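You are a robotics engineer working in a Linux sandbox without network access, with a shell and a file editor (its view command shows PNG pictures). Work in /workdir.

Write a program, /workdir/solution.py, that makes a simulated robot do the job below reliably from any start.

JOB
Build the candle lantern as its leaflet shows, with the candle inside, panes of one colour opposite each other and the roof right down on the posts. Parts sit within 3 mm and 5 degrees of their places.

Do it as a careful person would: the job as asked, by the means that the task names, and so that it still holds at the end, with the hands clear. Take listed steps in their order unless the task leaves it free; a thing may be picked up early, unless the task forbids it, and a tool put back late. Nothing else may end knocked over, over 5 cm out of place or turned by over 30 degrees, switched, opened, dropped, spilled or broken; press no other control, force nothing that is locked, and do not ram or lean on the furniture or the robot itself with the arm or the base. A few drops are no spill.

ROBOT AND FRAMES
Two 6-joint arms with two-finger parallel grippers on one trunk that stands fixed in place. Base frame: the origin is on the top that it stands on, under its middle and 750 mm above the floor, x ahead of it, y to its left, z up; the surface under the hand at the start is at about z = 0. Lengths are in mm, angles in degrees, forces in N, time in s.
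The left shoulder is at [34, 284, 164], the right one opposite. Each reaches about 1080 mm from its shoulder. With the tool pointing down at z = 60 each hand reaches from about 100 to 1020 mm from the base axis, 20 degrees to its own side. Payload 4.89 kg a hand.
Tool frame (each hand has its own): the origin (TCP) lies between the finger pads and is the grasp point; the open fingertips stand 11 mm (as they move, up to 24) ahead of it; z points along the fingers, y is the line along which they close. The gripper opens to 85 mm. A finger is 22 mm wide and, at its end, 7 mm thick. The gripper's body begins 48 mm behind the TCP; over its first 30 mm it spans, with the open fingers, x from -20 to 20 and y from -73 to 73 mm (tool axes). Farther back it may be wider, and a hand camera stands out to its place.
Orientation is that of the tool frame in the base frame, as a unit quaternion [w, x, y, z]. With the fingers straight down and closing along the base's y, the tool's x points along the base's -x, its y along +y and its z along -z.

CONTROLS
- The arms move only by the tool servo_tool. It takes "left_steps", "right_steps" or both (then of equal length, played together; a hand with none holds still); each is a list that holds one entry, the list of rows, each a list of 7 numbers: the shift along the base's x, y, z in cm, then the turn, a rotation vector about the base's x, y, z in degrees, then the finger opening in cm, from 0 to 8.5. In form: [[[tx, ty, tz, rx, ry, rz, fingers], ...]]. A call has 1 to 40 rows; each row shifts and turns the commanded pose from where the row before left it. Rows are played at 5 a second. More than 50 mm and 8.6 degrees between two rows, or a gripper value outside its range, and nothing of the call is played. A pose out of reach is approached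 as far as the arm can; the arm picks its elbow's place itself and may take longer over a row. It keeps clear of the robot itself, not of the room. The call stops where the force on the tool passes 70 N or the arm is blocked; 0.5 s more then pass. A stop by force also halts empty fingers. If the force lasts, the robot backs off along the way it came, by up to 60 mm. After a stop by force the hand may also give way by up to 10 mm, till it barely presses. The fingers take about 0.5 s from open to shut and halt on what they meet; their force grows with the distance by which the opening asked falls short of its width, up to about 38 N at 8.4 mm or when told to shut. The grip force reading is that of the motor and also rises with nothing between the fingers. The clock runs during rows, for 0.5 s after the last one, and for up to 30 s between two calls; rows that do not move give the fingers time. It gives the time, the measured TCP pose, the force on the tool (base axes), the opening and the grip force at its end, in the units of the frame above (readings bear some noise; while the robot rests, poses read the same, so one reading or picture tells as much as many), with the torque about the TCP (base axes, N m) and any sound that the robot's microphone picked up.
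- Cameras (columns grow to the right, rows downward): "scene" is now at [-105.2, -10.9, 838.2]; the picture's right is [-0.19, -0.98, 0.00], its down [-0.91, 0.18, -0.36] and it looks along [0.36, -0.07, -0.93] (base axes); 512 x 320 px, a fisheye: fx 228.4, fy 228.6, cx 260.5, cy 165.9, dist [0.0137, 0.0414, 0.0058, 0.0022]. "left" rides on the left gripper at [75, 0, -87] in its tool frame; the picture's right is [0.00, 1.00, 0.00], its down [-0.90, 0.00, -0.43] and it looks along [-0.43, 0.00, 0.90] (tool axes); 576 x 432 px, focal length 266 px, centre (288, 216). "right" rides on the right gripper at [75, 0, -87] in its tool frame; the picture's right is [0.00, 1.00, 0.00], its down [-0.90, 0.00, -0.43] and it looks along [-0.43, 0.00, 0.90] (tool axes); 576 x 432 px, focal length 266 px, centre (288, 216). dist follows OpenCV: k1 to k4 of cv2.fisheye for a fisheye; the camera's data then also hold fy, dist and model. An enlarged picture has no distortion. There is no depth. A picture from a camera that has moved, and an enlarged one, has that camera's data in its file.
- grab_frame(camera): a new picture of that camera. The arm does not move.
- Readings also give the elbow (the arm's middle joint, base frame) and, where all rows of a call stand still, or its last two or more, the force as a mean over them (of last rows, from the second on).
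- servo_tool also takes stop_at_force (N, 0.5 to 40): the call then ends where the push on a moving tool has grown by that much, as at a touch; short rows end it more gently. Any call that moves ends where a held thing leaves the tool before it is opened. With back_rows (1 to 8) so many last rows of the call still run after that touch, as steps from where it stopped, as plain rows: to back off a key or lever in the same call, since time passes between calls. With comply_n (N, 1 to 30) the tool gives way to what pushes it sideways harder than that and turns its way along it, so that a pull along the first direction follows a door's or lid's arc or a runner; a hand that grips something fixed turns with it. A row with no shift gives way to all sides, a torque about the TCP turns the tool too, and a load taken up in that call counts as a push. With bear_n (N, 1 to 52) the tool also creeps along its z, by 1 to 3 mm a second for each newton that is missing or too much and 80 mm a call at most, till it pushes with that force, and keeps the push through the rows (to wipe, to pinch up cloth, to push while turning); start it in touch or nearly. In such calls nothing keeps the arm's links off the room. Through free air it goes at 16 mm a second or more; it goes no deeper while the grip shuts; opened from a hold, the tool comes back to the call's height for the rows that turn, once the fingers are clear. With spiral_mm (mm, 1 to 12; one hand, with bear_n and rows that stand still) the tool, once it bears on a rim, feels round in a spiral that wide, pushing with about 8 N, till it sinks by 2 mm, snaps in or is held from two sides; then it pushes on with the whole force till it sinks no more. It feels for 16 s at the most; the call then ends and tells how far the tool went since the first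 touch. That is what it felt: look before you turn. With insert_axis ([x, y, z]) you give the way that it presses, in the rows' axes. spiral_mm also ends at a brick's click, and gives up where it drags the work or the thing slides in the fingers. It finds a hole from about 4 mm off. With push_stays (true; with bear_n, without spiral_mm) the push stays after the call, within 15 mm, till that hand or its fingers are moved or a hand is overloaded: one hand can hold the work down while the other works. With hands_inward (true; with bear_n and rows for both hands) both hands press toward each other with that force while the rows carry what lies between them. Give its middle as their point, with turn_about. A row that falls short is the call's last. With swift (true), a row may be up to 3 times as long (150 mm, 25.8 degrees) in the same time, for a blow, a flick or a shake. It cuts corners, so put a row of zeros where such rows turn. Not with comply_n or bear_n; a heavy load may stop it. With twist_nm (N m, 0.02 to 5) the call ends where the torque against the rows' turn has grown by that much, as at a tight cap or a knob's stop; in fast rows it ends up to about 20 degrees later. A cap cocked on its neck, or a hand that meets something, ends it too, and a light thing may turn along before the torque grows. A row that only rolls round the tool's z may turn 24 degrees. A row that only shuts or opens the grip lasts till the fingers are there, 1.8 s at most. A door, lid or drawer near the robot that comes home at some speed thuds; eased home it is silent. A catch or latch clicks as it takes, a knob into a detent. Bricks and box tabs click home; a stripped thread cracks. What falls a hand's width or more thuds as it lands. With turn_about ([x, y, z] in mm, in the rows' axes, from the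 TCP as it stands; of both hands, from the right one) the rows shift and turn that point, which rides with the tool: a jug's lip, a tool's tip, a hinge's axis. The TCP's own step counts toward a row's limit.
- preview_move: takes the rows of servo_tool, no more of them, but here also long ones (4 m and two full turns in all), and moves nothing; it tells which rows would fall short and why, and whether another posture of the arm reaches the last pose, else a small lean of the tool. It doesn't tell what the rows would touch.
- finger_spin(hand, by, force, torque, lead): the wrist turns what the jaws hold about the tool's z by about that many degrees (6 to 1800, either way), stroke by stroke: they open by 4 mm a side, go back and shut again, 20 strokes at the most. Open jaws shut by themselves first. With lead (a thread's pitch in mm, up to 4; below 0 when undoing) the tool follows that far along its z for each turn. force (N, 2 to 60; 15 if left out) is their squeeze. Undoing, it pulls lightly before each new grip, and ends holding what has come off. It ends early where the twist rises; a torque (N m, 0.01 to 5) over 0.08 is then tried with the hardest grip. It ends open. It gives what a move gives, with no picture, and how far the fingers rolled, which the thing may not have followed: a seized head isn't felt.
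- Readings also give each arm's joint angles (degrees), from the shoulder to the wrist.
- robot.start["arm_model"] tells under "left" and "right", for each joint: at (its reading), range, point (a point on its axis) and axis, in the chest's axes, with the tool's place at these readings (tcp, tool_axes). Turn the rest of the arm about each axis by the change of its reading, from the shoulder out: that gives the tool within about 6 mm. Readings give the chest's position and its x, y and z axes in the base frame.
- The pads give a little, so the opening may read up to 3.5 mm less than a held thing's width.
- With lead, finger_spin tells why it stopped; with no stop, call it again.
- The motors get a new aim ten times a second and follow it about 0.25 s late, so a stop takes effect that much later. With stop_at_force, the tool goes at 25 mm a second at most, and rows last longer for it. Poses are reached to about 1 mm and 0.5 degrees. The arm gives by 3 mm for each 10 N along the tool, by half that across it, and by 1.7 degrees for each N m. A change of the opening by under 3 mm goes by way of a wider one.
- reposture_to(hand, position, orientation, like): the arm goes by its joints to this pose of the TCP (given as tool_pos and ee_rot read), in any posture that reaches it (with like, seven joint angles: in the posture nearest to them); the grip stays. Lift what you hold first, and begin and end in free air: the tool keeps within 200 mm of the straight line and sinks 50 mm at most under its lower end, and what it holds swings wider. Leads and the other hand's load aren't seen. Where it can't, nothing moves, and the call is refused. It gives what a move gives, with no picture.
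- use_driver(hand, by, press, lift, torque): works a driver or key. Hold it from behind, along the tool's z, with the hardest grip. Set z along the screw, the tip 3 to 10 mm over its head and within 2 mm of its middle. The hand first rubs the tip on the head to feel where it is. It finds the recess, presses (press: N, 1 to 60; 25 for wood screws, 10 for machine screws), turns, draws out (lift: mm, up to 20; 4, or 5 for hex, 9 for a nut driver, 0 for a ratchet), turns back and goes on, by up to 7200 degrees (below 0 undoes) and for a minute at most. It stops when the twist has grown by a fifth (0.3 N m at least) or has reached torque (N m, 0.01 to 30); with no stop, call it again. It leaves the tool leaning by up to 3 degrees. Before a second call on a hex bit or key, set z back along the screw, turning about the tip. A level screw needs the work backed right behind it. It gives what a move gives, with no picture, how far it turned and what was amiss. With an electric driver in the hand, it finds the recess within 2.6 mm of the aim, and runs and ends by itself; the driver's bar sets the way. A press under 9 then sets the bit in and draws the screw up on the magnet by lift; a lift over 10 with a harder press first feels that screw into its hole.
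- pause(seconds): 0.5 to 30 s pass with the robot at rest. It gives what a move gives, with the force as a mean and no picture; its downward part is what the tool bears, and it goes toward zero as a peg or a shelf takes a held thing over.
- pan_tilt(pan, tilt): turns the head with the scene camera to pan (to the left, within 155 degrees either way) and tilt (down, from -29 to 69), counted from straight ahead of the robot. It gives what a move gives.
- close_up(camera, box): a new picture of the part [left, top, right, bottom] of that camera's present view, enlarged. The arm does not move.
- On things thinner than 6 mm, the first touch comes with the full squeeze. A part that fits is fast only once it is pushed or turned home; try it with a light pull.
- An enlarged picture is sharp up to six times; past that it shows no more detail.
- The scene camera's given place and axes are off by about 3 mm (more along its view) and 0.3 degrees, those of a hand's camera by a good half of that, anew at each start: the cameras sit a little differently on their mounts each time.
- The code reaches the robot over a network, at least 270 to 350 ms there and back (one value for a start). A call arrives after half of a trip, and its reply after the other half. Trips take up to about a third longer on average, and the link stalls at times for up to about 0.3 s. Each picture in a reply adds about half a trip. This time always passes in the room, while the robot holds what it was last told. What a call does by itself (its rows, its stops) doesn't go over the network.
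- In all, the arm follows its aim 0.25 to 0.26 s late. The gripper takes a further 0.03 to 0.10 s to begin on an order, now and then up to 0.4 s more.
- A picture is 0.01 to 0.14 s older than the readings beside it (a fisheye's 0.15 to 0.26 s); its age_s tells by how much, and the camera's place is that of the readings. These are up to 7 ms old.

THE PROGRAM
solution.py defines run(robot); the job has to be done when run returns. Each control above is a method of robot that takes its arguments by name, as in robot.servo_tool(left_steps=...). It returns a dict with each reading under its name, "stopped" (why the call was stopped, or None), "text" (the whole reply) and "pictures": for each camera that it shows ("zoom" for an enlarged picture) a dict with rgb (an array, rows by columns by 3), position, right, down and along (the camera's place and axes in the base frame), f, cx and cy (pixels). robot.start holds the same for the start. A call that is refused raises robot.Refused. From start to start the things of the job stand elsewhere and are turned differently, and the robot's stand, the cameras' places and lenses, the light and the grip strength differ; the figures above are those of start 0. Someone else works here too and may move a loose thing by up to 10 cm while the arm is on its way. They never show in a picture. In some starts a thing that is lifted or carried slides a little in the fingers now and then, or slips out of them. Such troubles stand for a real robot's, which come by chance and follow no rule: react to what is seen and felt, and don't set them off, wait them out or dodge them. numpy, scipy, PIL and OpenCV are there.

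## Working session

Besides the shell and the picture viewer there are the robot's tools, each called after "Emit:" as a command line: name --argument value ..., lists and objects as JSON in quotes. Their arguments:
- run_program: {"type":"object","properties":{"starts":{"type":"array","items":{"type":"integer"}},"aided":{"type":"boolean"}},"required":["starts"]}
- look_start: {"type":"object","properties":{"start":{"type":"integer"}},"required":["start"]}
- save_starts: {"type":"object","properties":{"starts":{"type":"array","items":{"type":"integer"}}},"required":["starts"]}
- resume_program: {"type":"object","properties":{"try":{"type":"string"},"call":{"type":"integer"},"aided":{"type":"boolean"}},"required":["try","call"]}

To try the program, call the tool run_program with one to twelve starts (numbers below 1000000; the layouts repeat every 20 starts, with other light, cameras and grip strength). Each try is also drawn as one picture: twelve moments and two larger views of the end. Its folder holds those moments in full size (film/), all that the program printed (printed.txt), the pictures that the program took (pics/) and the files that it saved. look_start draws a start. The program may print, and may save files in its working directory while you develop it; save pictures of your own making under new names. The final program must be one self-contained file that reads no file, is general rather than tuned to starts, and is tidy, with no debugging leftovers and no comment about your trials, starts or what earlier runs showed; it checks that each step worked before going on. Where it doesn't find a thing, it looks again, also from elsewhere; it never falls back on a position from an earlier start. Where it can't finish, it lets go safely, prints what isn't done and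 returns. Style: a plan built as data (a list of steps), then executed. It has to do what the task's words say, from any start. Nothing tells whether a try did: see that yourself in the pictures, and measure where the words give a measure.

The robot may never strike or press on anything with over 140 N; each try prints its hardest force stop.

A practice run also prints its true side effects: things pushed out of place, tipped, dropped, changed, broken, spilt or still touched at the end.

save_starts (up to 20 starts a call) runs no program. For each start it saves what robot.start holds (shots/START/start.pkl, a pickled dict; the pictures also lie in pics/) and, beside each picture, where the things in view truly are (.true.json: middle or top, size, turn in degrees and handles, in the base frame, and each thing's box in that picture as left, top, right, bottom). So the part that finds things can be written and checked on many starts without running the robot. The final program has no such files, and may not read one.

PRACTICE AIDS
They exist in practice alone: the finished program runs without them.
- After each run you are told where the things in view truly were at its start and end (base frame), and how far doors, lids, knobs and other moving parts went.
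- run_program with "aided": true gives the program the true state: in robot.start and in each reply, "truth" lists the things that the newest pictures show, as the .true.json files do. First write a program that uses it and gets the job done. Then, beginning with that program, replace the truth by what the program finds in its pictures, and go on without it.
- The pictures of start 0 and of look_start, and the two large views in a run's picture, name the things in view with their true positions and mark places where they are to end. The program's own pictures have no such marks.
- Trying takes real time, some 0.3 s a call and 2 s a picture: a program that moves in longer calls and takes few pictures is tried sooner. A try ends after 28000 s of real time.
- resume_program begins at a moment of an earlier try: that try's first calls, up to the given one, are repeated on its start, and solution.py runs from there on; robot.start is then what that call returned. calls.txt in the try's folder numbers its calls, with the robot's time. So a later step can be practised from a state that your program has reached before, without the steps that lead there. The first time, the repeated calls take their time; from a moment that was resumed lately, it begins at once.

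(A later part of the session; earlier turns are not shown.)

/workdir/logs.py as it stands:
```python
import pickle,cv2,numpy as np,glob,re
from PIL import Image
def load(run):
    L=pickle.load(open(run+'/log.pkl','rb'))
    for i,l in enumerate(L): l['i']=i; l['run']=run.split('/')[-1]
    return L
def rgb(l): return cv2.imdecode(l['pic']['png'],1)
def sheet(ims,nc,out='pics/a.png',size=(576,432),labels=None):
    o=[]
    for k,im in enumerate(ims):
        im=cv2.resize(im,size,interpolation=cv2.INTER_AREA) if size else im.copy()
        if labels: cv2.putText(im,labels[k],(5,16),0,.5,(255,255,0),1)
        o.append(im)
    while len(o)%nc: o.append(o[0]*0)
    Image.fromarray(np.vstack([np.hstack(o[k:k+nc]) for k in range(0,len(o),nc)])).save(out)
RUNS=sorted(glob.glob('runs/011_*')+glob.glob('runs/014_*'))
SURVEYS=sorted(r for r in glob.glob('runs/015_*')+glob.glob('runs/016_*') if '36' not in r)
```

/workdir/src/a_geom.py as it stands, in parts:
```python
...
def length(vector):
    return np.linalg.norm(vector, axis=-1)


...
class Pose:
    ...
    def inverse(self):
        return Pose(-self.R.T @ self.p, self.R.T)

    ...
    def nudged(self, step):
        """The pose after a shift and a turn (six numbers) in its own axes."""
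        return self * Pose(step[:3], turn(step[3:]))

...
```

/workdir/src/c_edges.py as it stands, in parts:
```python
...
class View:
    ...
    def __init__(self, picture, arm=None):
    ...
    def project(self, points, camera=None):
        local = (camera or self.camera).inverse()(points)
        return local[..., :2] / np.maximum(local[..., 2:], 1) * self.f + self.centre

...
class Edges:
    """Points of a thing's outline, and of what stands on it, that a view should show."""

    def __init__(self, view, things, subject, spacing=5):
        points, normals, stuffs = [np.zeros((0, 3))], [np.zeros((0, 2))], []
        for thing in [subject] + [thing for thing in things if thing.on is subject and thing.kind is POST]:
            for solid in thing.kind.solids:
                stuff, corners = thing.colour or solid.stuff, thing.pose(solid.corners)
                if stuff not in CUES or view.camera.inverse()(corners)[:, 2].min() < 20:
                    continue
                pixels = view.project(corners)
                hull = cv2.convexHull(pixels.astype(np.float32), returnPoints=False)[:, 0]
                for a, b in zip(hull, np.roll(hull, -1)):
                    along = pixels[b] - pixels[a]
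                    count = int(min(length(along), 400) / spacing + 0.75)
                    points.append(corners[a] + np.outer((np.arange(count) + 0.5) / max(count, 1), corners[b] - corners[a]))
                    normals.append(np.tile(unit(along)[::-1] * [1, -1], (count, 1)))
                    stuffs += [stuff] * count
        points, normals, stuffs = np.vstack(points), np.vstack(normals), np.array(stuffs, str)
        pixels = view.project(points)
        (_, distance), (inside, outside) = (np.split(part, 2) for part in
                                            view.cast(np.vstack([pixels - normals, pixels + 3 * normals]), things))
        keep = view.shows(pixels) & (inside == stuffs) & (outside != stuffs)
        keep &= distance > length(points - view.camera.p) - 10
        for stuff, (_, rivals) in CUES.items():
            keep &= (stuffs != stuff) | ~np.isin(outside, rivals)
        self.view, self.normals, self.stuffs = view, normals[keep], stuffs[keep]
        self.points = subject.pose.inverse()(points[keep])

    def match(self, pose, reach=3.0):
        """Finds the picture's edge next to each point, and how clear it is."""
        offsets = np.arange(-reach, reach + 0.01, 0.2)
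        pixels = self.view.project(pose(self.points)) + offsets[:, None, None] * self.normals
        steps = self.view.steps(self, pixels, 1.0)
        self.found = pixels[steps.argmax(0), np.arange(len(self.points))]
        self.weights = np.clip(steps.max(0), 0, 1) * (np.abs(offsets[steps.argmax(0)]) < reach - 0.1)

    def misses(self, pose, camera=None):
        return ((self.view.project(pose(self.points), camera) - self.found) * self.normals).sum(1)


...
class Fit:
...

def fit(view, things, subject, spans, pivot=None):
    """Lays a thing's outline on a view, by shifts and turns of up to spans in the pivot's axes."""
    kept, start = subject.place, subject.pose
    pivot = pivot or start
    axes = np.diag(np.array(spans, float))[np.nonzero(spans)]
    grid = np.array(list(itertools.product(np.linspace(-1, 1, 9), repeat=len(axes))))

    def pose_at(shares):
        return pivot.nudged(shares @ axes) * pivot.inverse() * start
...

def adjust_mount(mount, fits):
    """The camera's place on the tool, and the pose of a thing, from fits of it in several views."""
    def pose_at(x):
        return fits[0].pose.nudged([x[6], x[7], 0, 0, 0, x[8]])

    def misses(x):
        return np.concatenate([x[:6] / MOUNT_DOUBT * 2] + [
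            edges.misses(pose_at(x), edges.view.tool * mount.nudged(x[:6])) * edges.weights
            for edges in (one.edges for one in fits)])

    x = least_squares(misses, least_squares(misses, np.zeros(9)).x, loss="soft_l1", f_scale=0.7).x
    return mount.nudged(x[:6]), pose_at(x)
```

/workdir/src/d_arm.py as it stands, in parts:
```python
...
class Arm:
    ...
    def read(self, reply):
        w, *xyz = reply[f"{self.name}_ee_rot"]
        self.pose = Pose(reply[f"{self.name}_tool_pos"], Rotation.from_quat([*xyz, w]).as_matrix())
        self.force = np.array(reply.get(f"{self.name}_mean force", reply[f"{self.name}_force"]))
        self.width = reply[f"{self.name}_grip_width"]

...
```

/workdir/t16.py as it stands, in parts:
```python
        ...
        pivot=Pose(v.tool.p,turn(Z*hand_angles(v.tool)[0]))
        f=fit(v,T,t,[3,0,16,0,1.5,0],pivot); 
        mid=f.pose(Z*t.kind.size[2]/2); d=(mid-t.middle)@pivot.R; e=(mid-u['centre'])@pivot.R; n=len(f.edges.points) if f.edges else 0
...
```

View /workdir/pics/b.png

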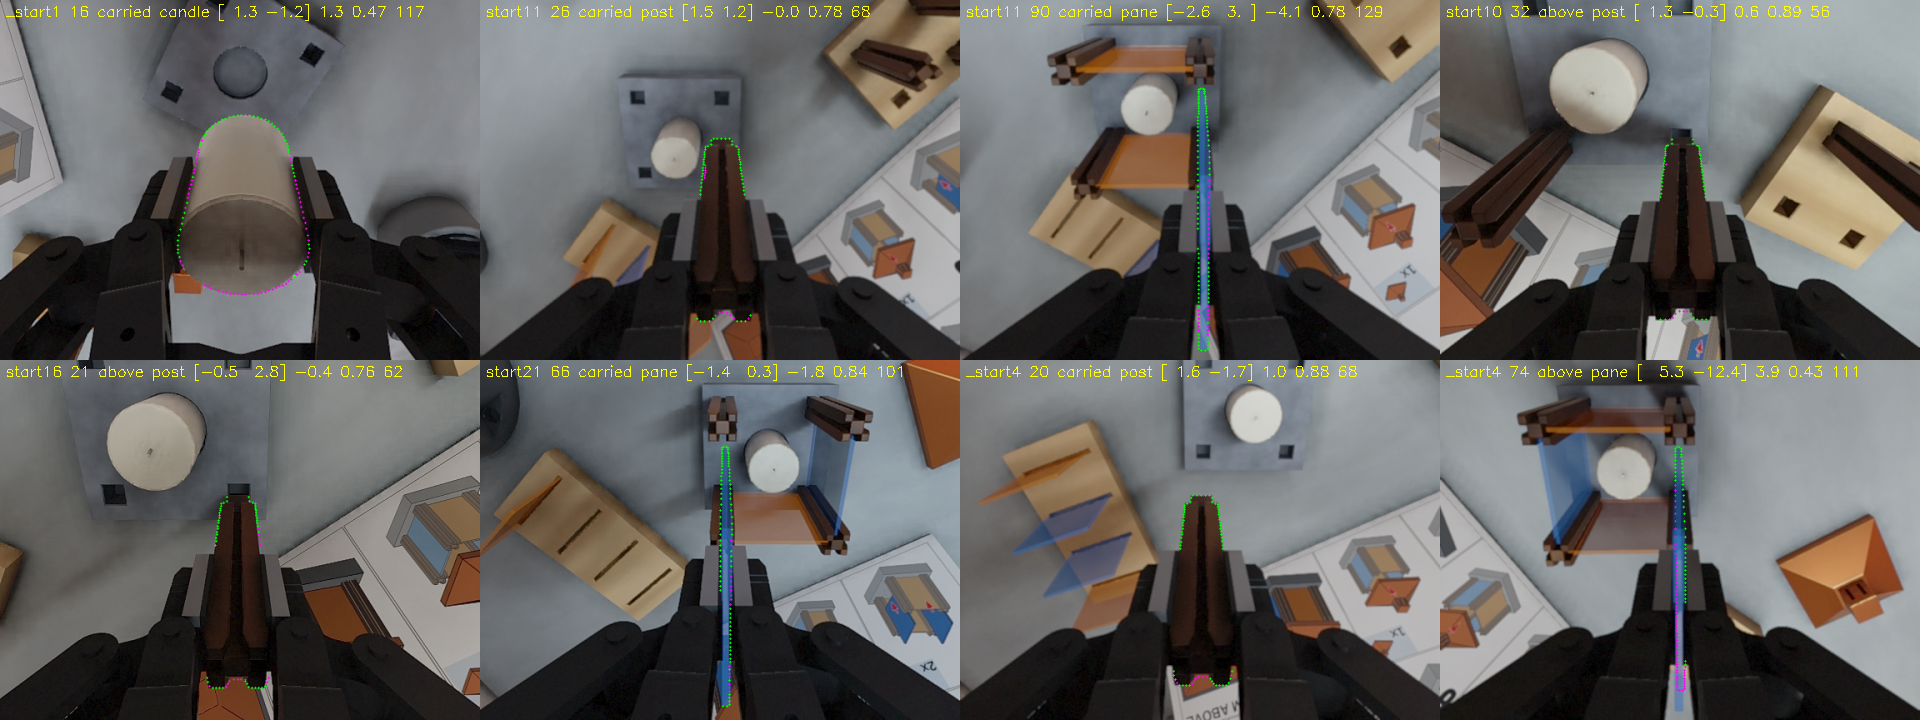

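```bash
cd /workdir; cat > t17.py <<'EOF'
exec(open('dev.py').read())
import sys
ims=[]
for r in RUNS:
    for l in load(r):
        if l['tag'] in ('above pane',):
            c=int(l['pic']['cx']); im=(255*(rgb(l)[:,c-20:c+20]/255.)**.7).astype(np.uint8); ims.append(cv2.resize(im,None,fx=2,fy=2,interpolation=cv2.INTER_CUBIC))
Image.fromarray(np.hstack(ims[:24])).save('pics/a.png')
EOF
python3 t17.py
```

```text
(no output)
```

View /workdir/pics/a.png

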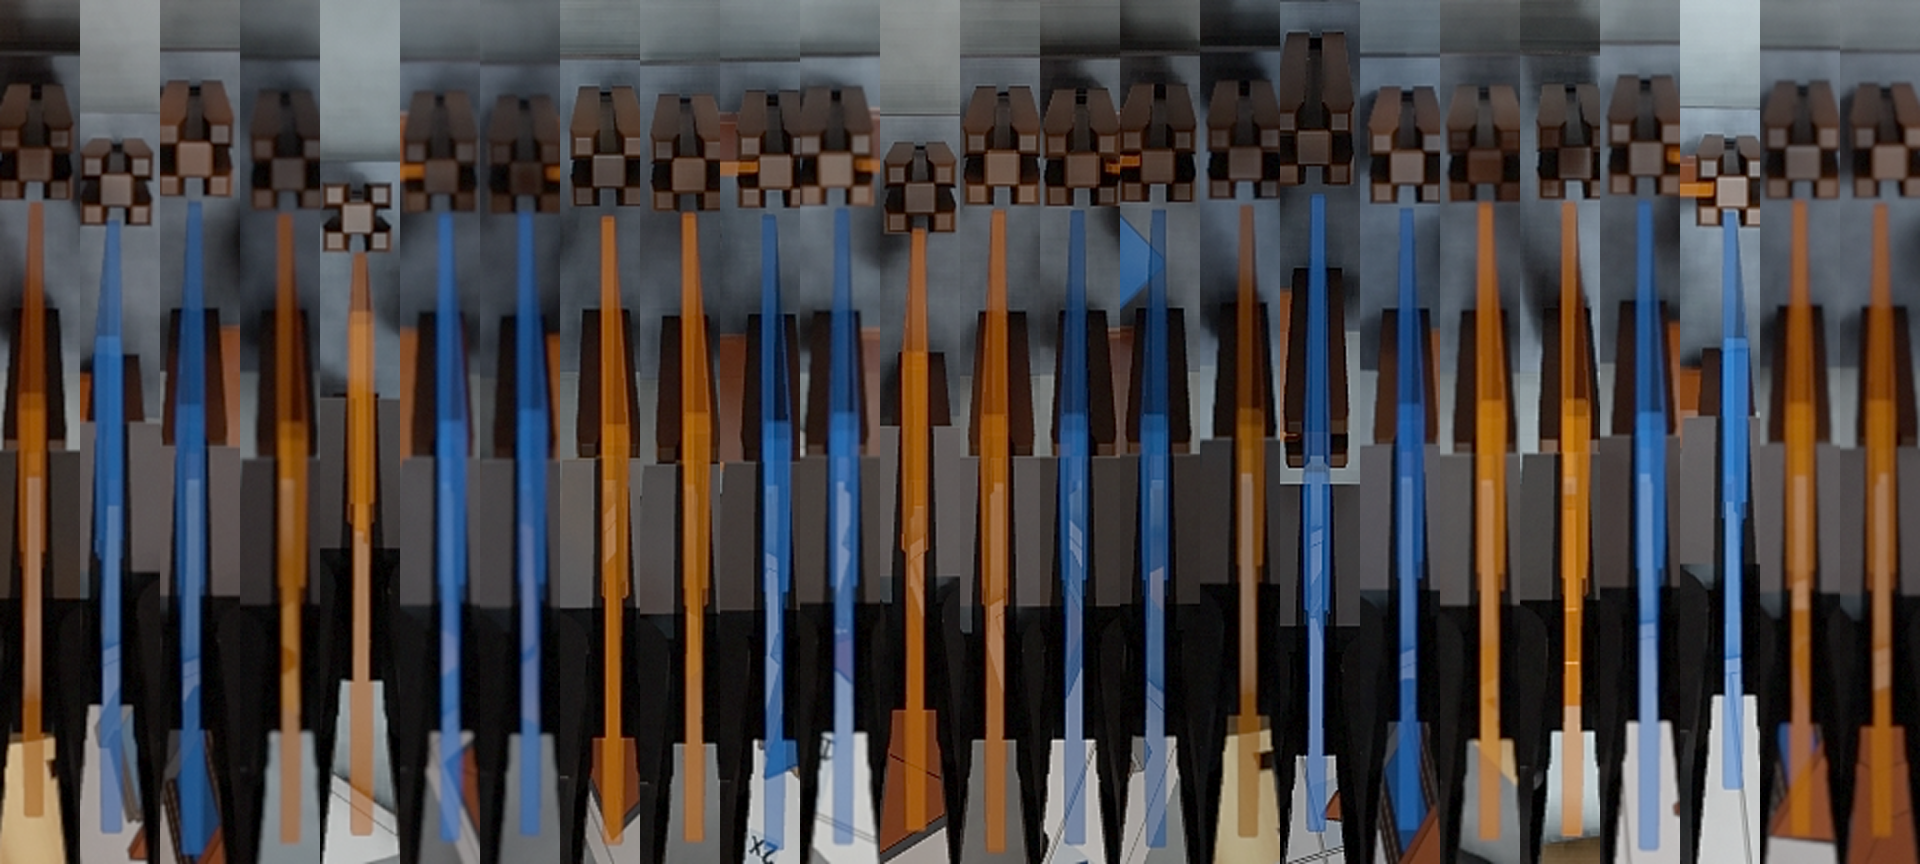

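```bash
cd /workdir; python3 - <<'EOF'
s=open('/workdir/src/c_edges.py').read()
a=s.index('def fit('); b=s.index('def adjust_mount')
s=s[:a]+'''def fit(view, things, subject, spans, pivot=None, ends=False):
    """Lays a thing's outline on a view, by shifts and turns of up to spans in the pivot's axes."""
    kept, start = subject.place, subject.pose
    pivot = pivot or start
    axes = np.diag(np.array(spans, float))[np.nonzero(spans)]

    def pose_at(shares):
        return pivot.nudged(shares @ axes) * pivot.inverse() * start

    shares, scales, stride = np.zeros(len(axes)), np.ones(len(axes)), np.inf
    while True:
        subject.place = kept * start.inverse() * pose_at(shares)
        edges = Edges(view, things, subject, ends)
        subject.place = kept
        if len(edges.points) < (2 if ends else 12):
            return Fit(start)
        if stride <= 1.5:
            break
        pixels = view.project(pose_at(shares)(edges.points))
        drifts = np.array([view.project(pose_at(shares + axis)(edges.points)) - pixels for axis in np.diag(scales)])
        reaches = np.maximum(length(drifts).max(1), 1)
        stride = max(1, (np.prod(2 * reaches) * max(len(pixels), 30) / 150000) ** (1 / len(axes)))
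        counts = np.ceil(reaches / stride).astype(int)
        grid = np.array(list(itertools.product(*(np.linspace(-1, 1, 2 * count + 1) for count in counts))))
        steps = view.steps(edges, pixels + np.tensordot(grid, drifts, 1), max(1, round(0.5 * stride)))
        trials = shares + grid * scales
        shares = trials[np.argmax(np.tanh(np.maximum(steps, -0.5) / 2.5) @ edges.shares - 0.08 * (trials ** 2).sum(1))]
        scales *= np.minimum(1.3 / counts, 0.7)
    worth = np.sqrt(edges.shares * min(len(edges.shares), 4 if ends else 100))
    for reach in (3.0, 2.0):
        edges.match(pose_at(shares), reach)
        shares = least_squares(lambda x: np.append(edges.misses(pose_at(x)) * edges.weights * worth, x), shares,
                               loss="soft_l1", f_scale=0.7, xtol=1e-3).x
    pose = pose_at(shares)
    return Fit(pose, ((edges.weights > 0.5) & (np.abs(edges.misses(pose)) < 1.5)) @ edges.shares, edges)


'''+s[b:]
s=s.replace('''def __init__(self, view, things, subject, spacing=5):
''','''def __init__(self, view, things, subject, ends=False):
        """With ends: only the outline's upper and lower end in the picture, and each counts as much."""
''')
s=s.replace("/ spacing + 0.75)","/ (3 if ends else 5) + 0.75)")
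s=s.replace('''        self.view, self.normals, self.stuffs = view, normals[keep], stuffs[keep]
''','''        if ends:
            keep &= np.abs(normals[:, 1]) > 0.7
        self.view, self.normals, self.stuffs = view, normals[keep], stuffs[keep]
        group = (self.normals[:, 1] > 0).astype(int) * ends
        self.shares = 1 / np.bincount(group, minlength=1)[group] / max(len(set(group)), 1)
''')
open('/workdir/src/c_edges.py','w').write(s)
EOF
sed -i 's/f=fit(v,T,t,\[3,0,16,0,1.5,0\],pivot);/f=fit(v,T,t,[1.5,0,20,0,1,0],pivot,True);/' t16.py
python3 t16.py candle roof post pane;python3 t15.py hover carried above target | grep -v "roof \[" | head -40
```

```text
carried candle  10 mean [ 0.18  0.97  0.01  0.63 82.2 ] sd [0.68 1.32 0.09] max [1.06 3.27 0.18] min [ 0.51 72.  ]
above candle    10 mean [ 0.18  0.87 -0.01  0.65 80.4 ] sd [0.66 1.74 0.11] max [1.43 5.23 0.2 ] min [ 0.5 59. ]
carried post    40 mean [ 0.03  1.17 -0.18  0.82 31.25] sd [0.38 0.66 0.14] max [1.18 2.97 0.51] min [ 0.66 29.  ]
above post      40 mean [ 0.06  0.99 -0.16  0.83 20.25] sd [0.37 0.66 0.13] max [0.87 2.25 0.55] min [ 0.57 11.  ]
carried pane    38 mean [ 0.19 -0.74 -0.11  0.91  6.39] sd [0.62 3.5  0.23] max [ 1.98 19.01  0.84] min [0.5 3. ]
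above pane      38 mean [ 0.12 -1.11 -0.09  0.89  6.61] sd [0.44 3.48 0.21] max [ 1.5  15.94  0.55] min [0.5 5. ]
carried roof    10 mean [ 1.18 -1.57 -0.36  0.97 89.6 ] sd [0.56 1.04 0.21] max [2.   2.62 0.65] min [ 0.86 71.  ]
above roof      10 mean [ 1.03 -1.52 -0.37  0.98 89.5 ] sd [0.56 1.12 0.2 ] max [1.96 3.32 0.65] min [ 0.95 70.  ]
37
hover candle    10 mean [-0.04  0.21  0.    1.   57.3 ] sd [0.23 0.4  0.  ] max [0.49 1.   0.  ] min [ 0.98 48.  ]
carried candle  10 mean [ 0.11  0.15 -0.09  1.   49.8 ] sd [0.45 0.48 0.4 ] max [0.86 1.   0.91] min [ 0.98 16.  ]
above candle    10 mean [ 0.14 -0.03 -0.08  0.92 75.  ] sd [0.48 0.24 0.33] max [0.93 0.51 0.51] min [ 0.78 64.  ]
target candle   10 mean [ 0.12 -0.04 -0.04  0.99 51.8 ] sd [0.47 0.26 0.31] max [0.95 0.44 0.45] min [ 0.94 40.  ]
hover post      40 mean [ -0.18   0.03   0.08   0.87 332.6 ] sd [0.41 0.33 0.27] max [0.84 0.85 0.53] min [  0.75 243.  ]
carried post    40 mean [ 0.32 -0.14 -0.09  0.95 83.62] sd [0.36 0.43 0.33] max [1.2  1.33 0.64] min [ 0.79 40.  ]
above post      40 mean [  0.07   0.12  -0.16   0.89 118.05] sd [0.48 0.35 0.37] max [1.13 0.9  0.84] min [ 0.69 40.  ]
target post     40 mean [  0.02   0.05  -0.12   0.93 122.15] sd [0.49 0.32 0.35] max [1.2  0.84 0.86] min [ 0.81 27.  ]
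hover pane      38 mean [ -0.08  -0.12  -0.02   0.94 295.45] sd [0.54 0.38 0.32] max [0.99 0.78 0.69] min [  0.8 201. ]
carried pane    38 mean [  0.03   0.1    0.03   0.82 199.74] sd [0.33 0.34 0.27] max [0.8  0.92 0.53] min [  0.67 152.  ]
above pane      38 mean [  0.07  -0.03  -0.02   0.82 207.5 ] sd [0.33 0.33 0.27] max [0.72 0.81 0.47] min [  0.63 157.  ]
target pane     38 mean [ -0.02  -0.03  -0.     0.79 147.79] sd [0.33 0.32 0.25] max [0.74 0.73 0.51] min [  0.7 118. ]
hover roof      10 mean [ -0.13  -0.09  -0.03   0.99 133.5 ] sd [0.48 0.34 0.33] max [1.12 0.8  0.75] min [  0.93 128.  ]
carried roof    10 mean [ 0.38 -0.75 -0.82  0.6  23.4 ] sd [1.32 2.26 1.17] max [2.82 5.49 3.82] min [0. 0.]
above roof      10 mean [-0.69  0.33  0.47  0.55 21.  ] sd [1.26 1.21 0.87] max [3.05 2.75 2.34] min [0. 0.]
target roof     10 mean [ 0.23  0.61 -0.74  0.61 21.5 ] sd [1.27 1.12 0.91] max [3.   3.37 2.93] min [0. 0.]
start11 26 carried post [-0.2 -1.3] -0.5 1.00 44
start16 63 above pane [-0.1 -0.4] 0.5 0.63 212
```

View /workdir/pics/b.png

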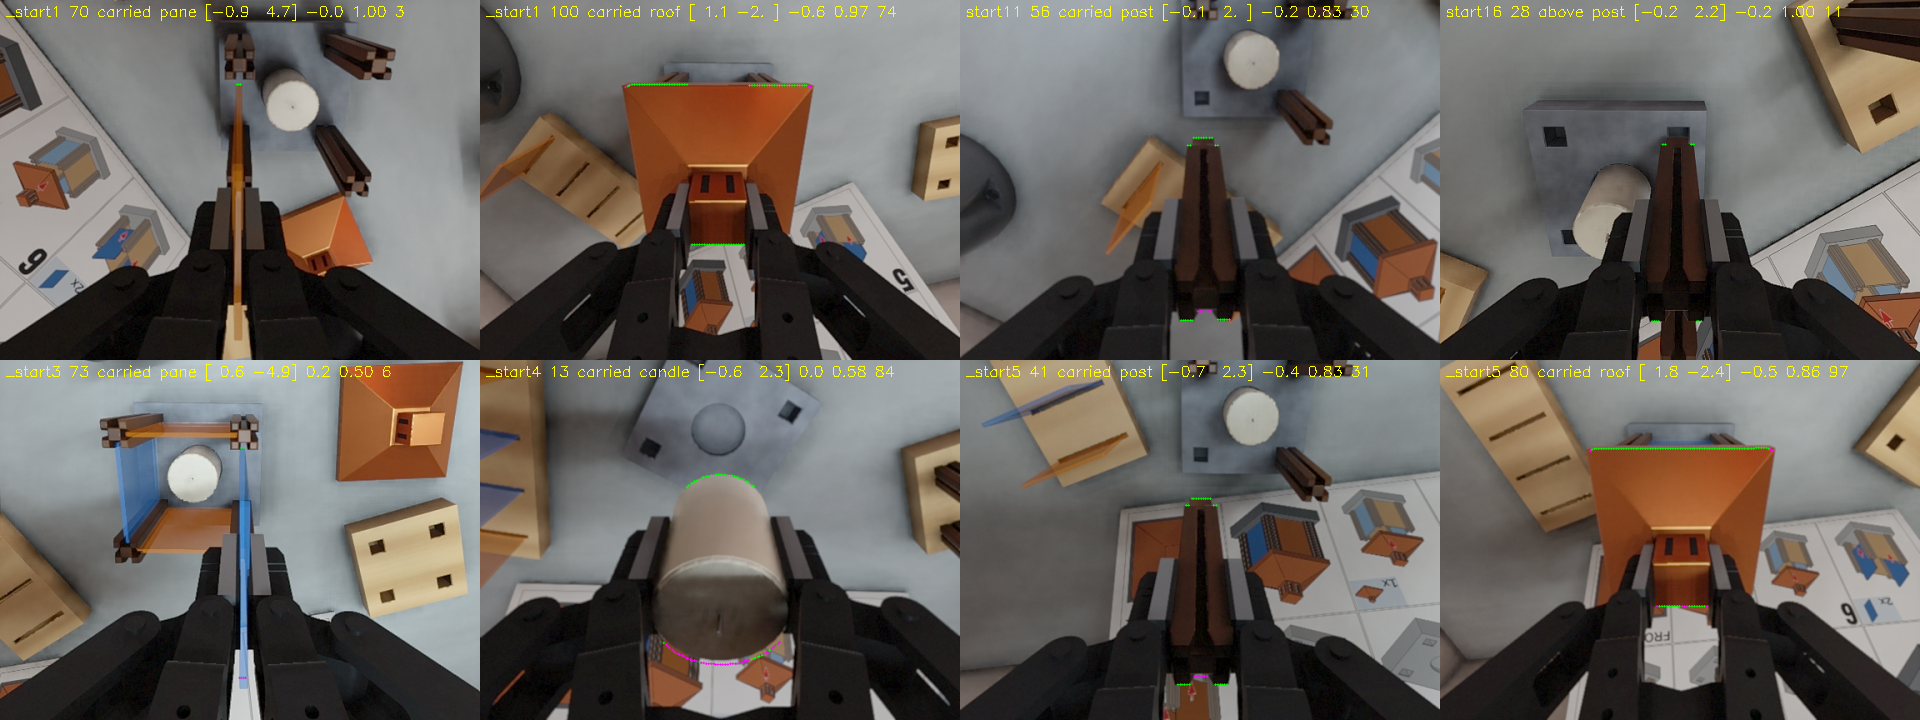

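```bash
cd /workdir && ls -la . src && cat src/a_geom.py src/b_kit.py
```

```text
.:
total 220
drwxr-xr-x  7 agent agent  4096 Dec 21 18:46 .
drwxr-xr-x 22 root  root   4096 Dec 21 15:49 ..
-rw-r--r--  1 agent agent 10666 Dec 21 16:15 aided.py
-rw-r--r--  1 agent agent  9306 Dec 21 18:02 aided2.py
-rw-r--r--  1 agent agent  1446 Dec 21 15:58 an.py
-rw-r--r--  1 agent agent  3559 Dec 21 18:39 dev.py
-rw-r--r--  1 agent agent   982 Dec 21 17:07 exp1.py
-rw-r--r--  1 agent agent  2603 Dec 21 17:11 exp2.py
-rw-r--r--  1 agent agent  1884 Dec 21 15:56 explore_lib.py
-rw-r--r--  1 agent agent 18093 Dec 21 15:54 layouts.txt
-rw-r--r--  1 agent agent   542 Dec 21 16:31 lm.py
-rw-r--r--  1 agent agent   814 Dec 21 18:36 logs.py
-rw-r--r--  1 agent agent   317 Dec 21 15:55 mont.py
-rw-r--r--  1 agent agent  3434 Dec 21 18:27 mounts.pkl
drwxr-xr-x  2 agent agent  4096 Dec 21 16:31 pics
drwxr-xr-x 43 agent agent  4096 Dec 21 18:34 runs
drwxr-xr-x 27 agent agent  4096 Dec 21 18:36 shots
-rw-r--r--  1 agent agent 33113 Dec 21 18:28 solution.py
drwxr-xr-x  2 agent agent  4096 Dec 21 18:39 src
drwxr-xr-x  3 agent agent  4096 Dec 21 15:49 start0
-rw-r--r--  1 agent agent  1186 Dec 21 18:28 survey_dev.py
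-rw-r--r--  1 agent agent  1064 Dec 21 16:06 t1.py
-rw-r--r--  1 agent agent   526 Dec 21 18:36 t10.py
-rw-r--r--  1 agent agent  1052 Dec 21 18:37 t11.py
-rw-r--r--  1 agent agent   874 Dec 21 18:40 t12.py
-rw-r--r--  1 agent agent   468 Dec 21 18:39 t13.py
-rw-r--r--  1 agent agent   771 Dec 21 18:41 t14.py
-rw-r--r--  1 agent agent  1354 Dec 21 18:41 t15.py
-rw-r--r--  1 agent agent  1477 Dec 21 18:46 t16.py
-rw-r--r--  1 agent agent   344 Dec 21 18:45 t17.py
-rw-r--r--  1 agent agent  3127 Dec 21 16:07 t2.py
-rw-r--r--  1 agent agent  1757 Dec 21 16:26 t3.py
-rw-r--r--  1 agent agent  2853 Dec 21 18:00 t4.py
-rw-r--r--  1 agent agent   734 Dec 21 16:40 t5.py
-rw-r--r--  1 agent agent  1079 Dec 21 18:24 t6.py
-rw-r--r--  1 agent agent   114 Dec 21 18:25 t7.py
-rw-r--r--  1 agent agent   571 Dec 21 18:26 t8.py
-rw-r--r--  1 agent agent  1119 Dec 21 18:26 t9.py
-rw-r--r--  1 agent agent  1866 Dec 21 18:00 transfer_dev.py

src:
total 60
drwxr-xr-x 2 agent agent 4096 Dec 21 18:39 .
drwxr-xr-x 7 agent agent 4096 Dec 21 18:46 ..
-rw-r--r-- 1 agent agent 2497 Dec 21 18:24 a_geom.py
-rw-r--r-- 1 agent agent 5010 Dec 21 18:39 b_kit.py
-rw-r--r-- 1 agent agent 9817 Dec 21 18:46 c_edges.py
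-rw-r--r-- 1 agent agent 7321 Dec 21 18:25 d_arm.py
-rw-r--r-- 1 agent agent 8869 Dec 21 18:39 e_room.py
-rw-r--r-- 1 agent agent 5244 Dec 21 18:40 f_chart.py
import heapq
import itertools
from dataclasses import dataclass, field

import cv2
import numpy as np
from scipy.optimize import least_squares
from scipy.spatial import ConvexHull
from scipy.spatial.transform import Rotation

# ---------------------------------------------------------------- frames (mm, degrees)

X, Y, Z = np.eye(3)
DOWN = np.diag([-1.0, 1.0, -1.0])


class Trouble(Exception):
    """A step did not go as it should; it may be tried again."""


def turn(vector):
    """Rotation matrix of a rotation vector."""
    return cv2.Rodrigues(np.radians(np.array(vector, float)))[0]


def turn_vector(matrix):
    return Rotation.from_matrix(matrix).as_rotvec(degrees=True)


def wrap(angle, period=360.0):
    return (angle + period / 2) % period - period / 2


def length(vector):
    return np.linalg.norm(vector, axis=-1)


def unit(vector):
    return vector / np.maximum(length(vector), 1e-9)[..., None]


class Pose:
    """A place p and axes R (as columns)."""

    def __init__(self, p=(0, 0, 0), R=np.eye(3)):
        self.p, self.R = np.array(p, float), np.array(R, float)

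    def __call__(self, points):
        return np.asarray(points, float) @ self.R.T + self.p

    def __mul__(self, other):
        return Pose(self(other.p), self.R @ other.R)

    def inverse(self):
        return Pose(-self.R.T @ self.p, self.R.T)

    def shifted(self, by):
        return Pose(self.p + by, self.R)

    def at_height(self, z):
        return Pose([self.p[0], self.p[1], z], self.R)

    def nudged(self, step):
        """The pose after a shift and a turn (six numbers) in its own axes."""
        return self * Pose(step[:3], turn(step[3:]))

    @property
    def yaw(self):
        return np.degrees(np.arctan2(self.R[1, 0] - self.R[0, 1], self.R[0, 0] + self.R[1, 1]))

    @property
    def tilt(self):
        return np.degrees(np.arccos(np.clip(self.R[2, 2], -1, 1)))


def upright(x, y, z=0.0, yaw=0.0):
    return Pose([x, y, z], turn(Z * yaw))


def angle_between(a, b):
    return np.degrees(np.arccos(np.clip(((a.R * b.R).sum() - 1) / 2, -1, 1)))


def hand_pose(p, yaw, lean=0.0, roll=0.0):
    """Fingers down, turned by yaw, then leaning about the closing line (camera up if positive)."""
    return Pose(p, turn(Z * yaw) @ turn(Y * lean) @ turn(X * roll) @ DOWN)


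def hand_angles(pose):
    """Yaw, lean and roll."""
    R = pose.R @ DOWN
    return np.degrees([np.arctan2(R[1, 0], R[0, 0]), np.arcsin(np.clip(-R[2, 0], -1, 1)), np.arctan2(R[2, 1], R[2, 2])])

# ---------------------------------------------------------------- the kit

QUARTERS = [upright(0, 0, 0, yaw) for yaw in (0, 90, 180, 270)]
BLOCK_SOCKETS = [quarter * upright(30, 30, 9) for quarter in QUARTERS]
RACK_SLOTS = [upright(0, y, 8) for y in (-72, -24, 24, 72)]
RECESS = upright(0, 0, 23)
BASE_SOCKETS = [quarter * upright(40, 40, 9) for quarter in QUARTERS]
GROOVES = [quarter * upright(0, 40, 28) for quarter in QUARTERS]
POST_TOPS = upright(0, 0, 120)


def rectangle(long, wide, z, at=(0, 0)):
    return [(at[0] + i * long / 2, at[1] + j * wide / 2, z) for i, j in ((1, 1), (-1, 1), (-1, -1), (1, -1))]


def circle(diameter, z):
    return [(diameter / 2 * np.cos(a), diameter / 2 * np.sin(a), z) for a in np.radians(range(0, 360, 15))]


class Solid:
    """A convex piece of one stuff, given by rings of corners."""

    def __init__(self, stuff, *rings):
        self.stuff, self.corners = stuff, np.vstack(rings).astype(float)
        self.planes = np.unique(ConvexHull(self.corners).equations.round(4), axis=0)


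def box(stuff, long, wide, low, high, at=(0, 0)):
    return Solid(stuff, rectangle(long, wide, low, at), rectangle(long, wide, high, at))


@dataclass(eq=False)
class Kind:
    """A sort of thing. Its origin is the middle of its foot."""
    name: str
    size: tuple
    symmetry: int               # it looks the same after a turn by this angle
    solids: list = ()
    signs: dict = None          # for each tint, points of it that show the tint ("no ..." for those that don't)
    grip_height: float = 0      # of the grasp point above the foot
    width: float = 0            # between the fingers
    opening: float = 0          # of the fingers round it
    depth: float = 0            # how far it travels inside its seat
    rises: tuple = (0,)         # by how much higher it may be gripped

    def balls(self):
        """Rows of x, y, z and radius, in its own axes, that about fill it."""
        size = np.array(self.size, float)
        radius = max(10, size.min() / 2)
        lines = [np.linspace(-half, half, 1 + int(np.ceil(half / radius)))
                 for half in np.maximum(size / 2 - radius * 0.7, 0)]
        return np.array([[x, y, z + size[2] / 2, radius] for x, y, z in itertools.product(*lines)])


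def border(long, wide, z):
    """Points along the sides of a rectangle."""
    return [(i * long / 2, j * wide / 2, z) for k in (-0.7, 0, 0.7) for i, j in ((k, 1), (k, -1), (1, k), (-1, k))]


BASE = Kind("base", (116, 116, 28), 90,
            [box("slate", 116, 116, 0, 27.4)] + [box("hole", 13.8, 13.8, 27.4, 27.5, seat.p) for seat in BASE_SOCKETS],
            {"slate": border(104, 104, 28), "no slate": border(140, 140, 28), "spot": rectangle(80, 80, 28)})
BLOCK = Kind("post block", (104, 104, 28), 90,
             [box("wood", 104, 104, 0, 27.6)] + [box("hole", 13.8, 13.8, 27.6, 27.7, seat.p) for seat in BLOCK_SOCKETS],
             {"wood": border(92, 92, 28), "no wood": border(128, 128, 28)})
RACK = Kind("pane rack", (92, 192, 26), 180,
            [box("wood", 92, 192, 0, 25.7)] + [box("hole", 72, 4.4, 25.7, 25.8, seat.p) for seat in RACK_SLOTS],
            {"wood": border(80, 180, 28) + border(80, 90, 28), "no wood": border(116, 216, 28)})
CANDLE = Kind("candle", (40, 40, 55), 30, [Solid("wax", circle(40, 0), circle(40, 54.5))],
              {"wax": circle(28, 55)[::3], "no wax": circle(60, 55)[::3]},
              grip_height=38, width=40, opening=62, depth=5)
POST = Kind("post", (18, 18, 119), 90,
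            [box("dark", 12.5, 12.5, 0, 19), box("dark", 8, 8, 19, 119)]
            + [Solid("dark", *(rectangle(side, side, z, quarter([5.5, 5.5, 0])) for side, z in
                               ((7, 19), (7, 115), (4, 119)))) for quarter in QUARTERS],
            {"dark": [(0, 0, 46), (0, 0, 101)]}, grip_height=100, width=18, opening=36, depth=19)
PANE = Kind("pane", (70, 3, 96), 180, [box("glass", 70, 3, 0, 96)], {},
            grip_height=84, width=3, opening=20, depth=100, rises=(0, 15))
ROOF = Kind("roof", (107, 107, 64), 90,
            [Solid("copper", rectangle(106.5, 106.5, 0), rectangle(106.5, 106.5, 11), rectangle(30, 30, 40)),
             box("copper", 26, 26, 40, 64)],
            {"copper": border(90, 90, 14) + rectangle(50, 50, 28), "no copper": border(128, 128, 14)},
            grip_height=65, width=26, opening=50, depth=8)


@dataclass(eq=False)
class Thing:
    kind: Kind
    place: Pose                 # in the axes of what carries it
    on: object = None           # another thing or an arm; None for the table
    colour: str = ""

    @property
    def pose(self):
        return self.on.pose * self.place if self.on else self.place

    @property
    def middle(self):
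        return self.pose(Z * self.kind.size[2] / 2)

    def distance(self, points):
        """From the box round the thing."""
        beyond = np.abs((points - self.middle) @ self.pose.R) - np.array(self.kind.size) / 2
        return length(np.maximum(beyond, 0)) + np.minimum(beyond.max(-1), 0)
```

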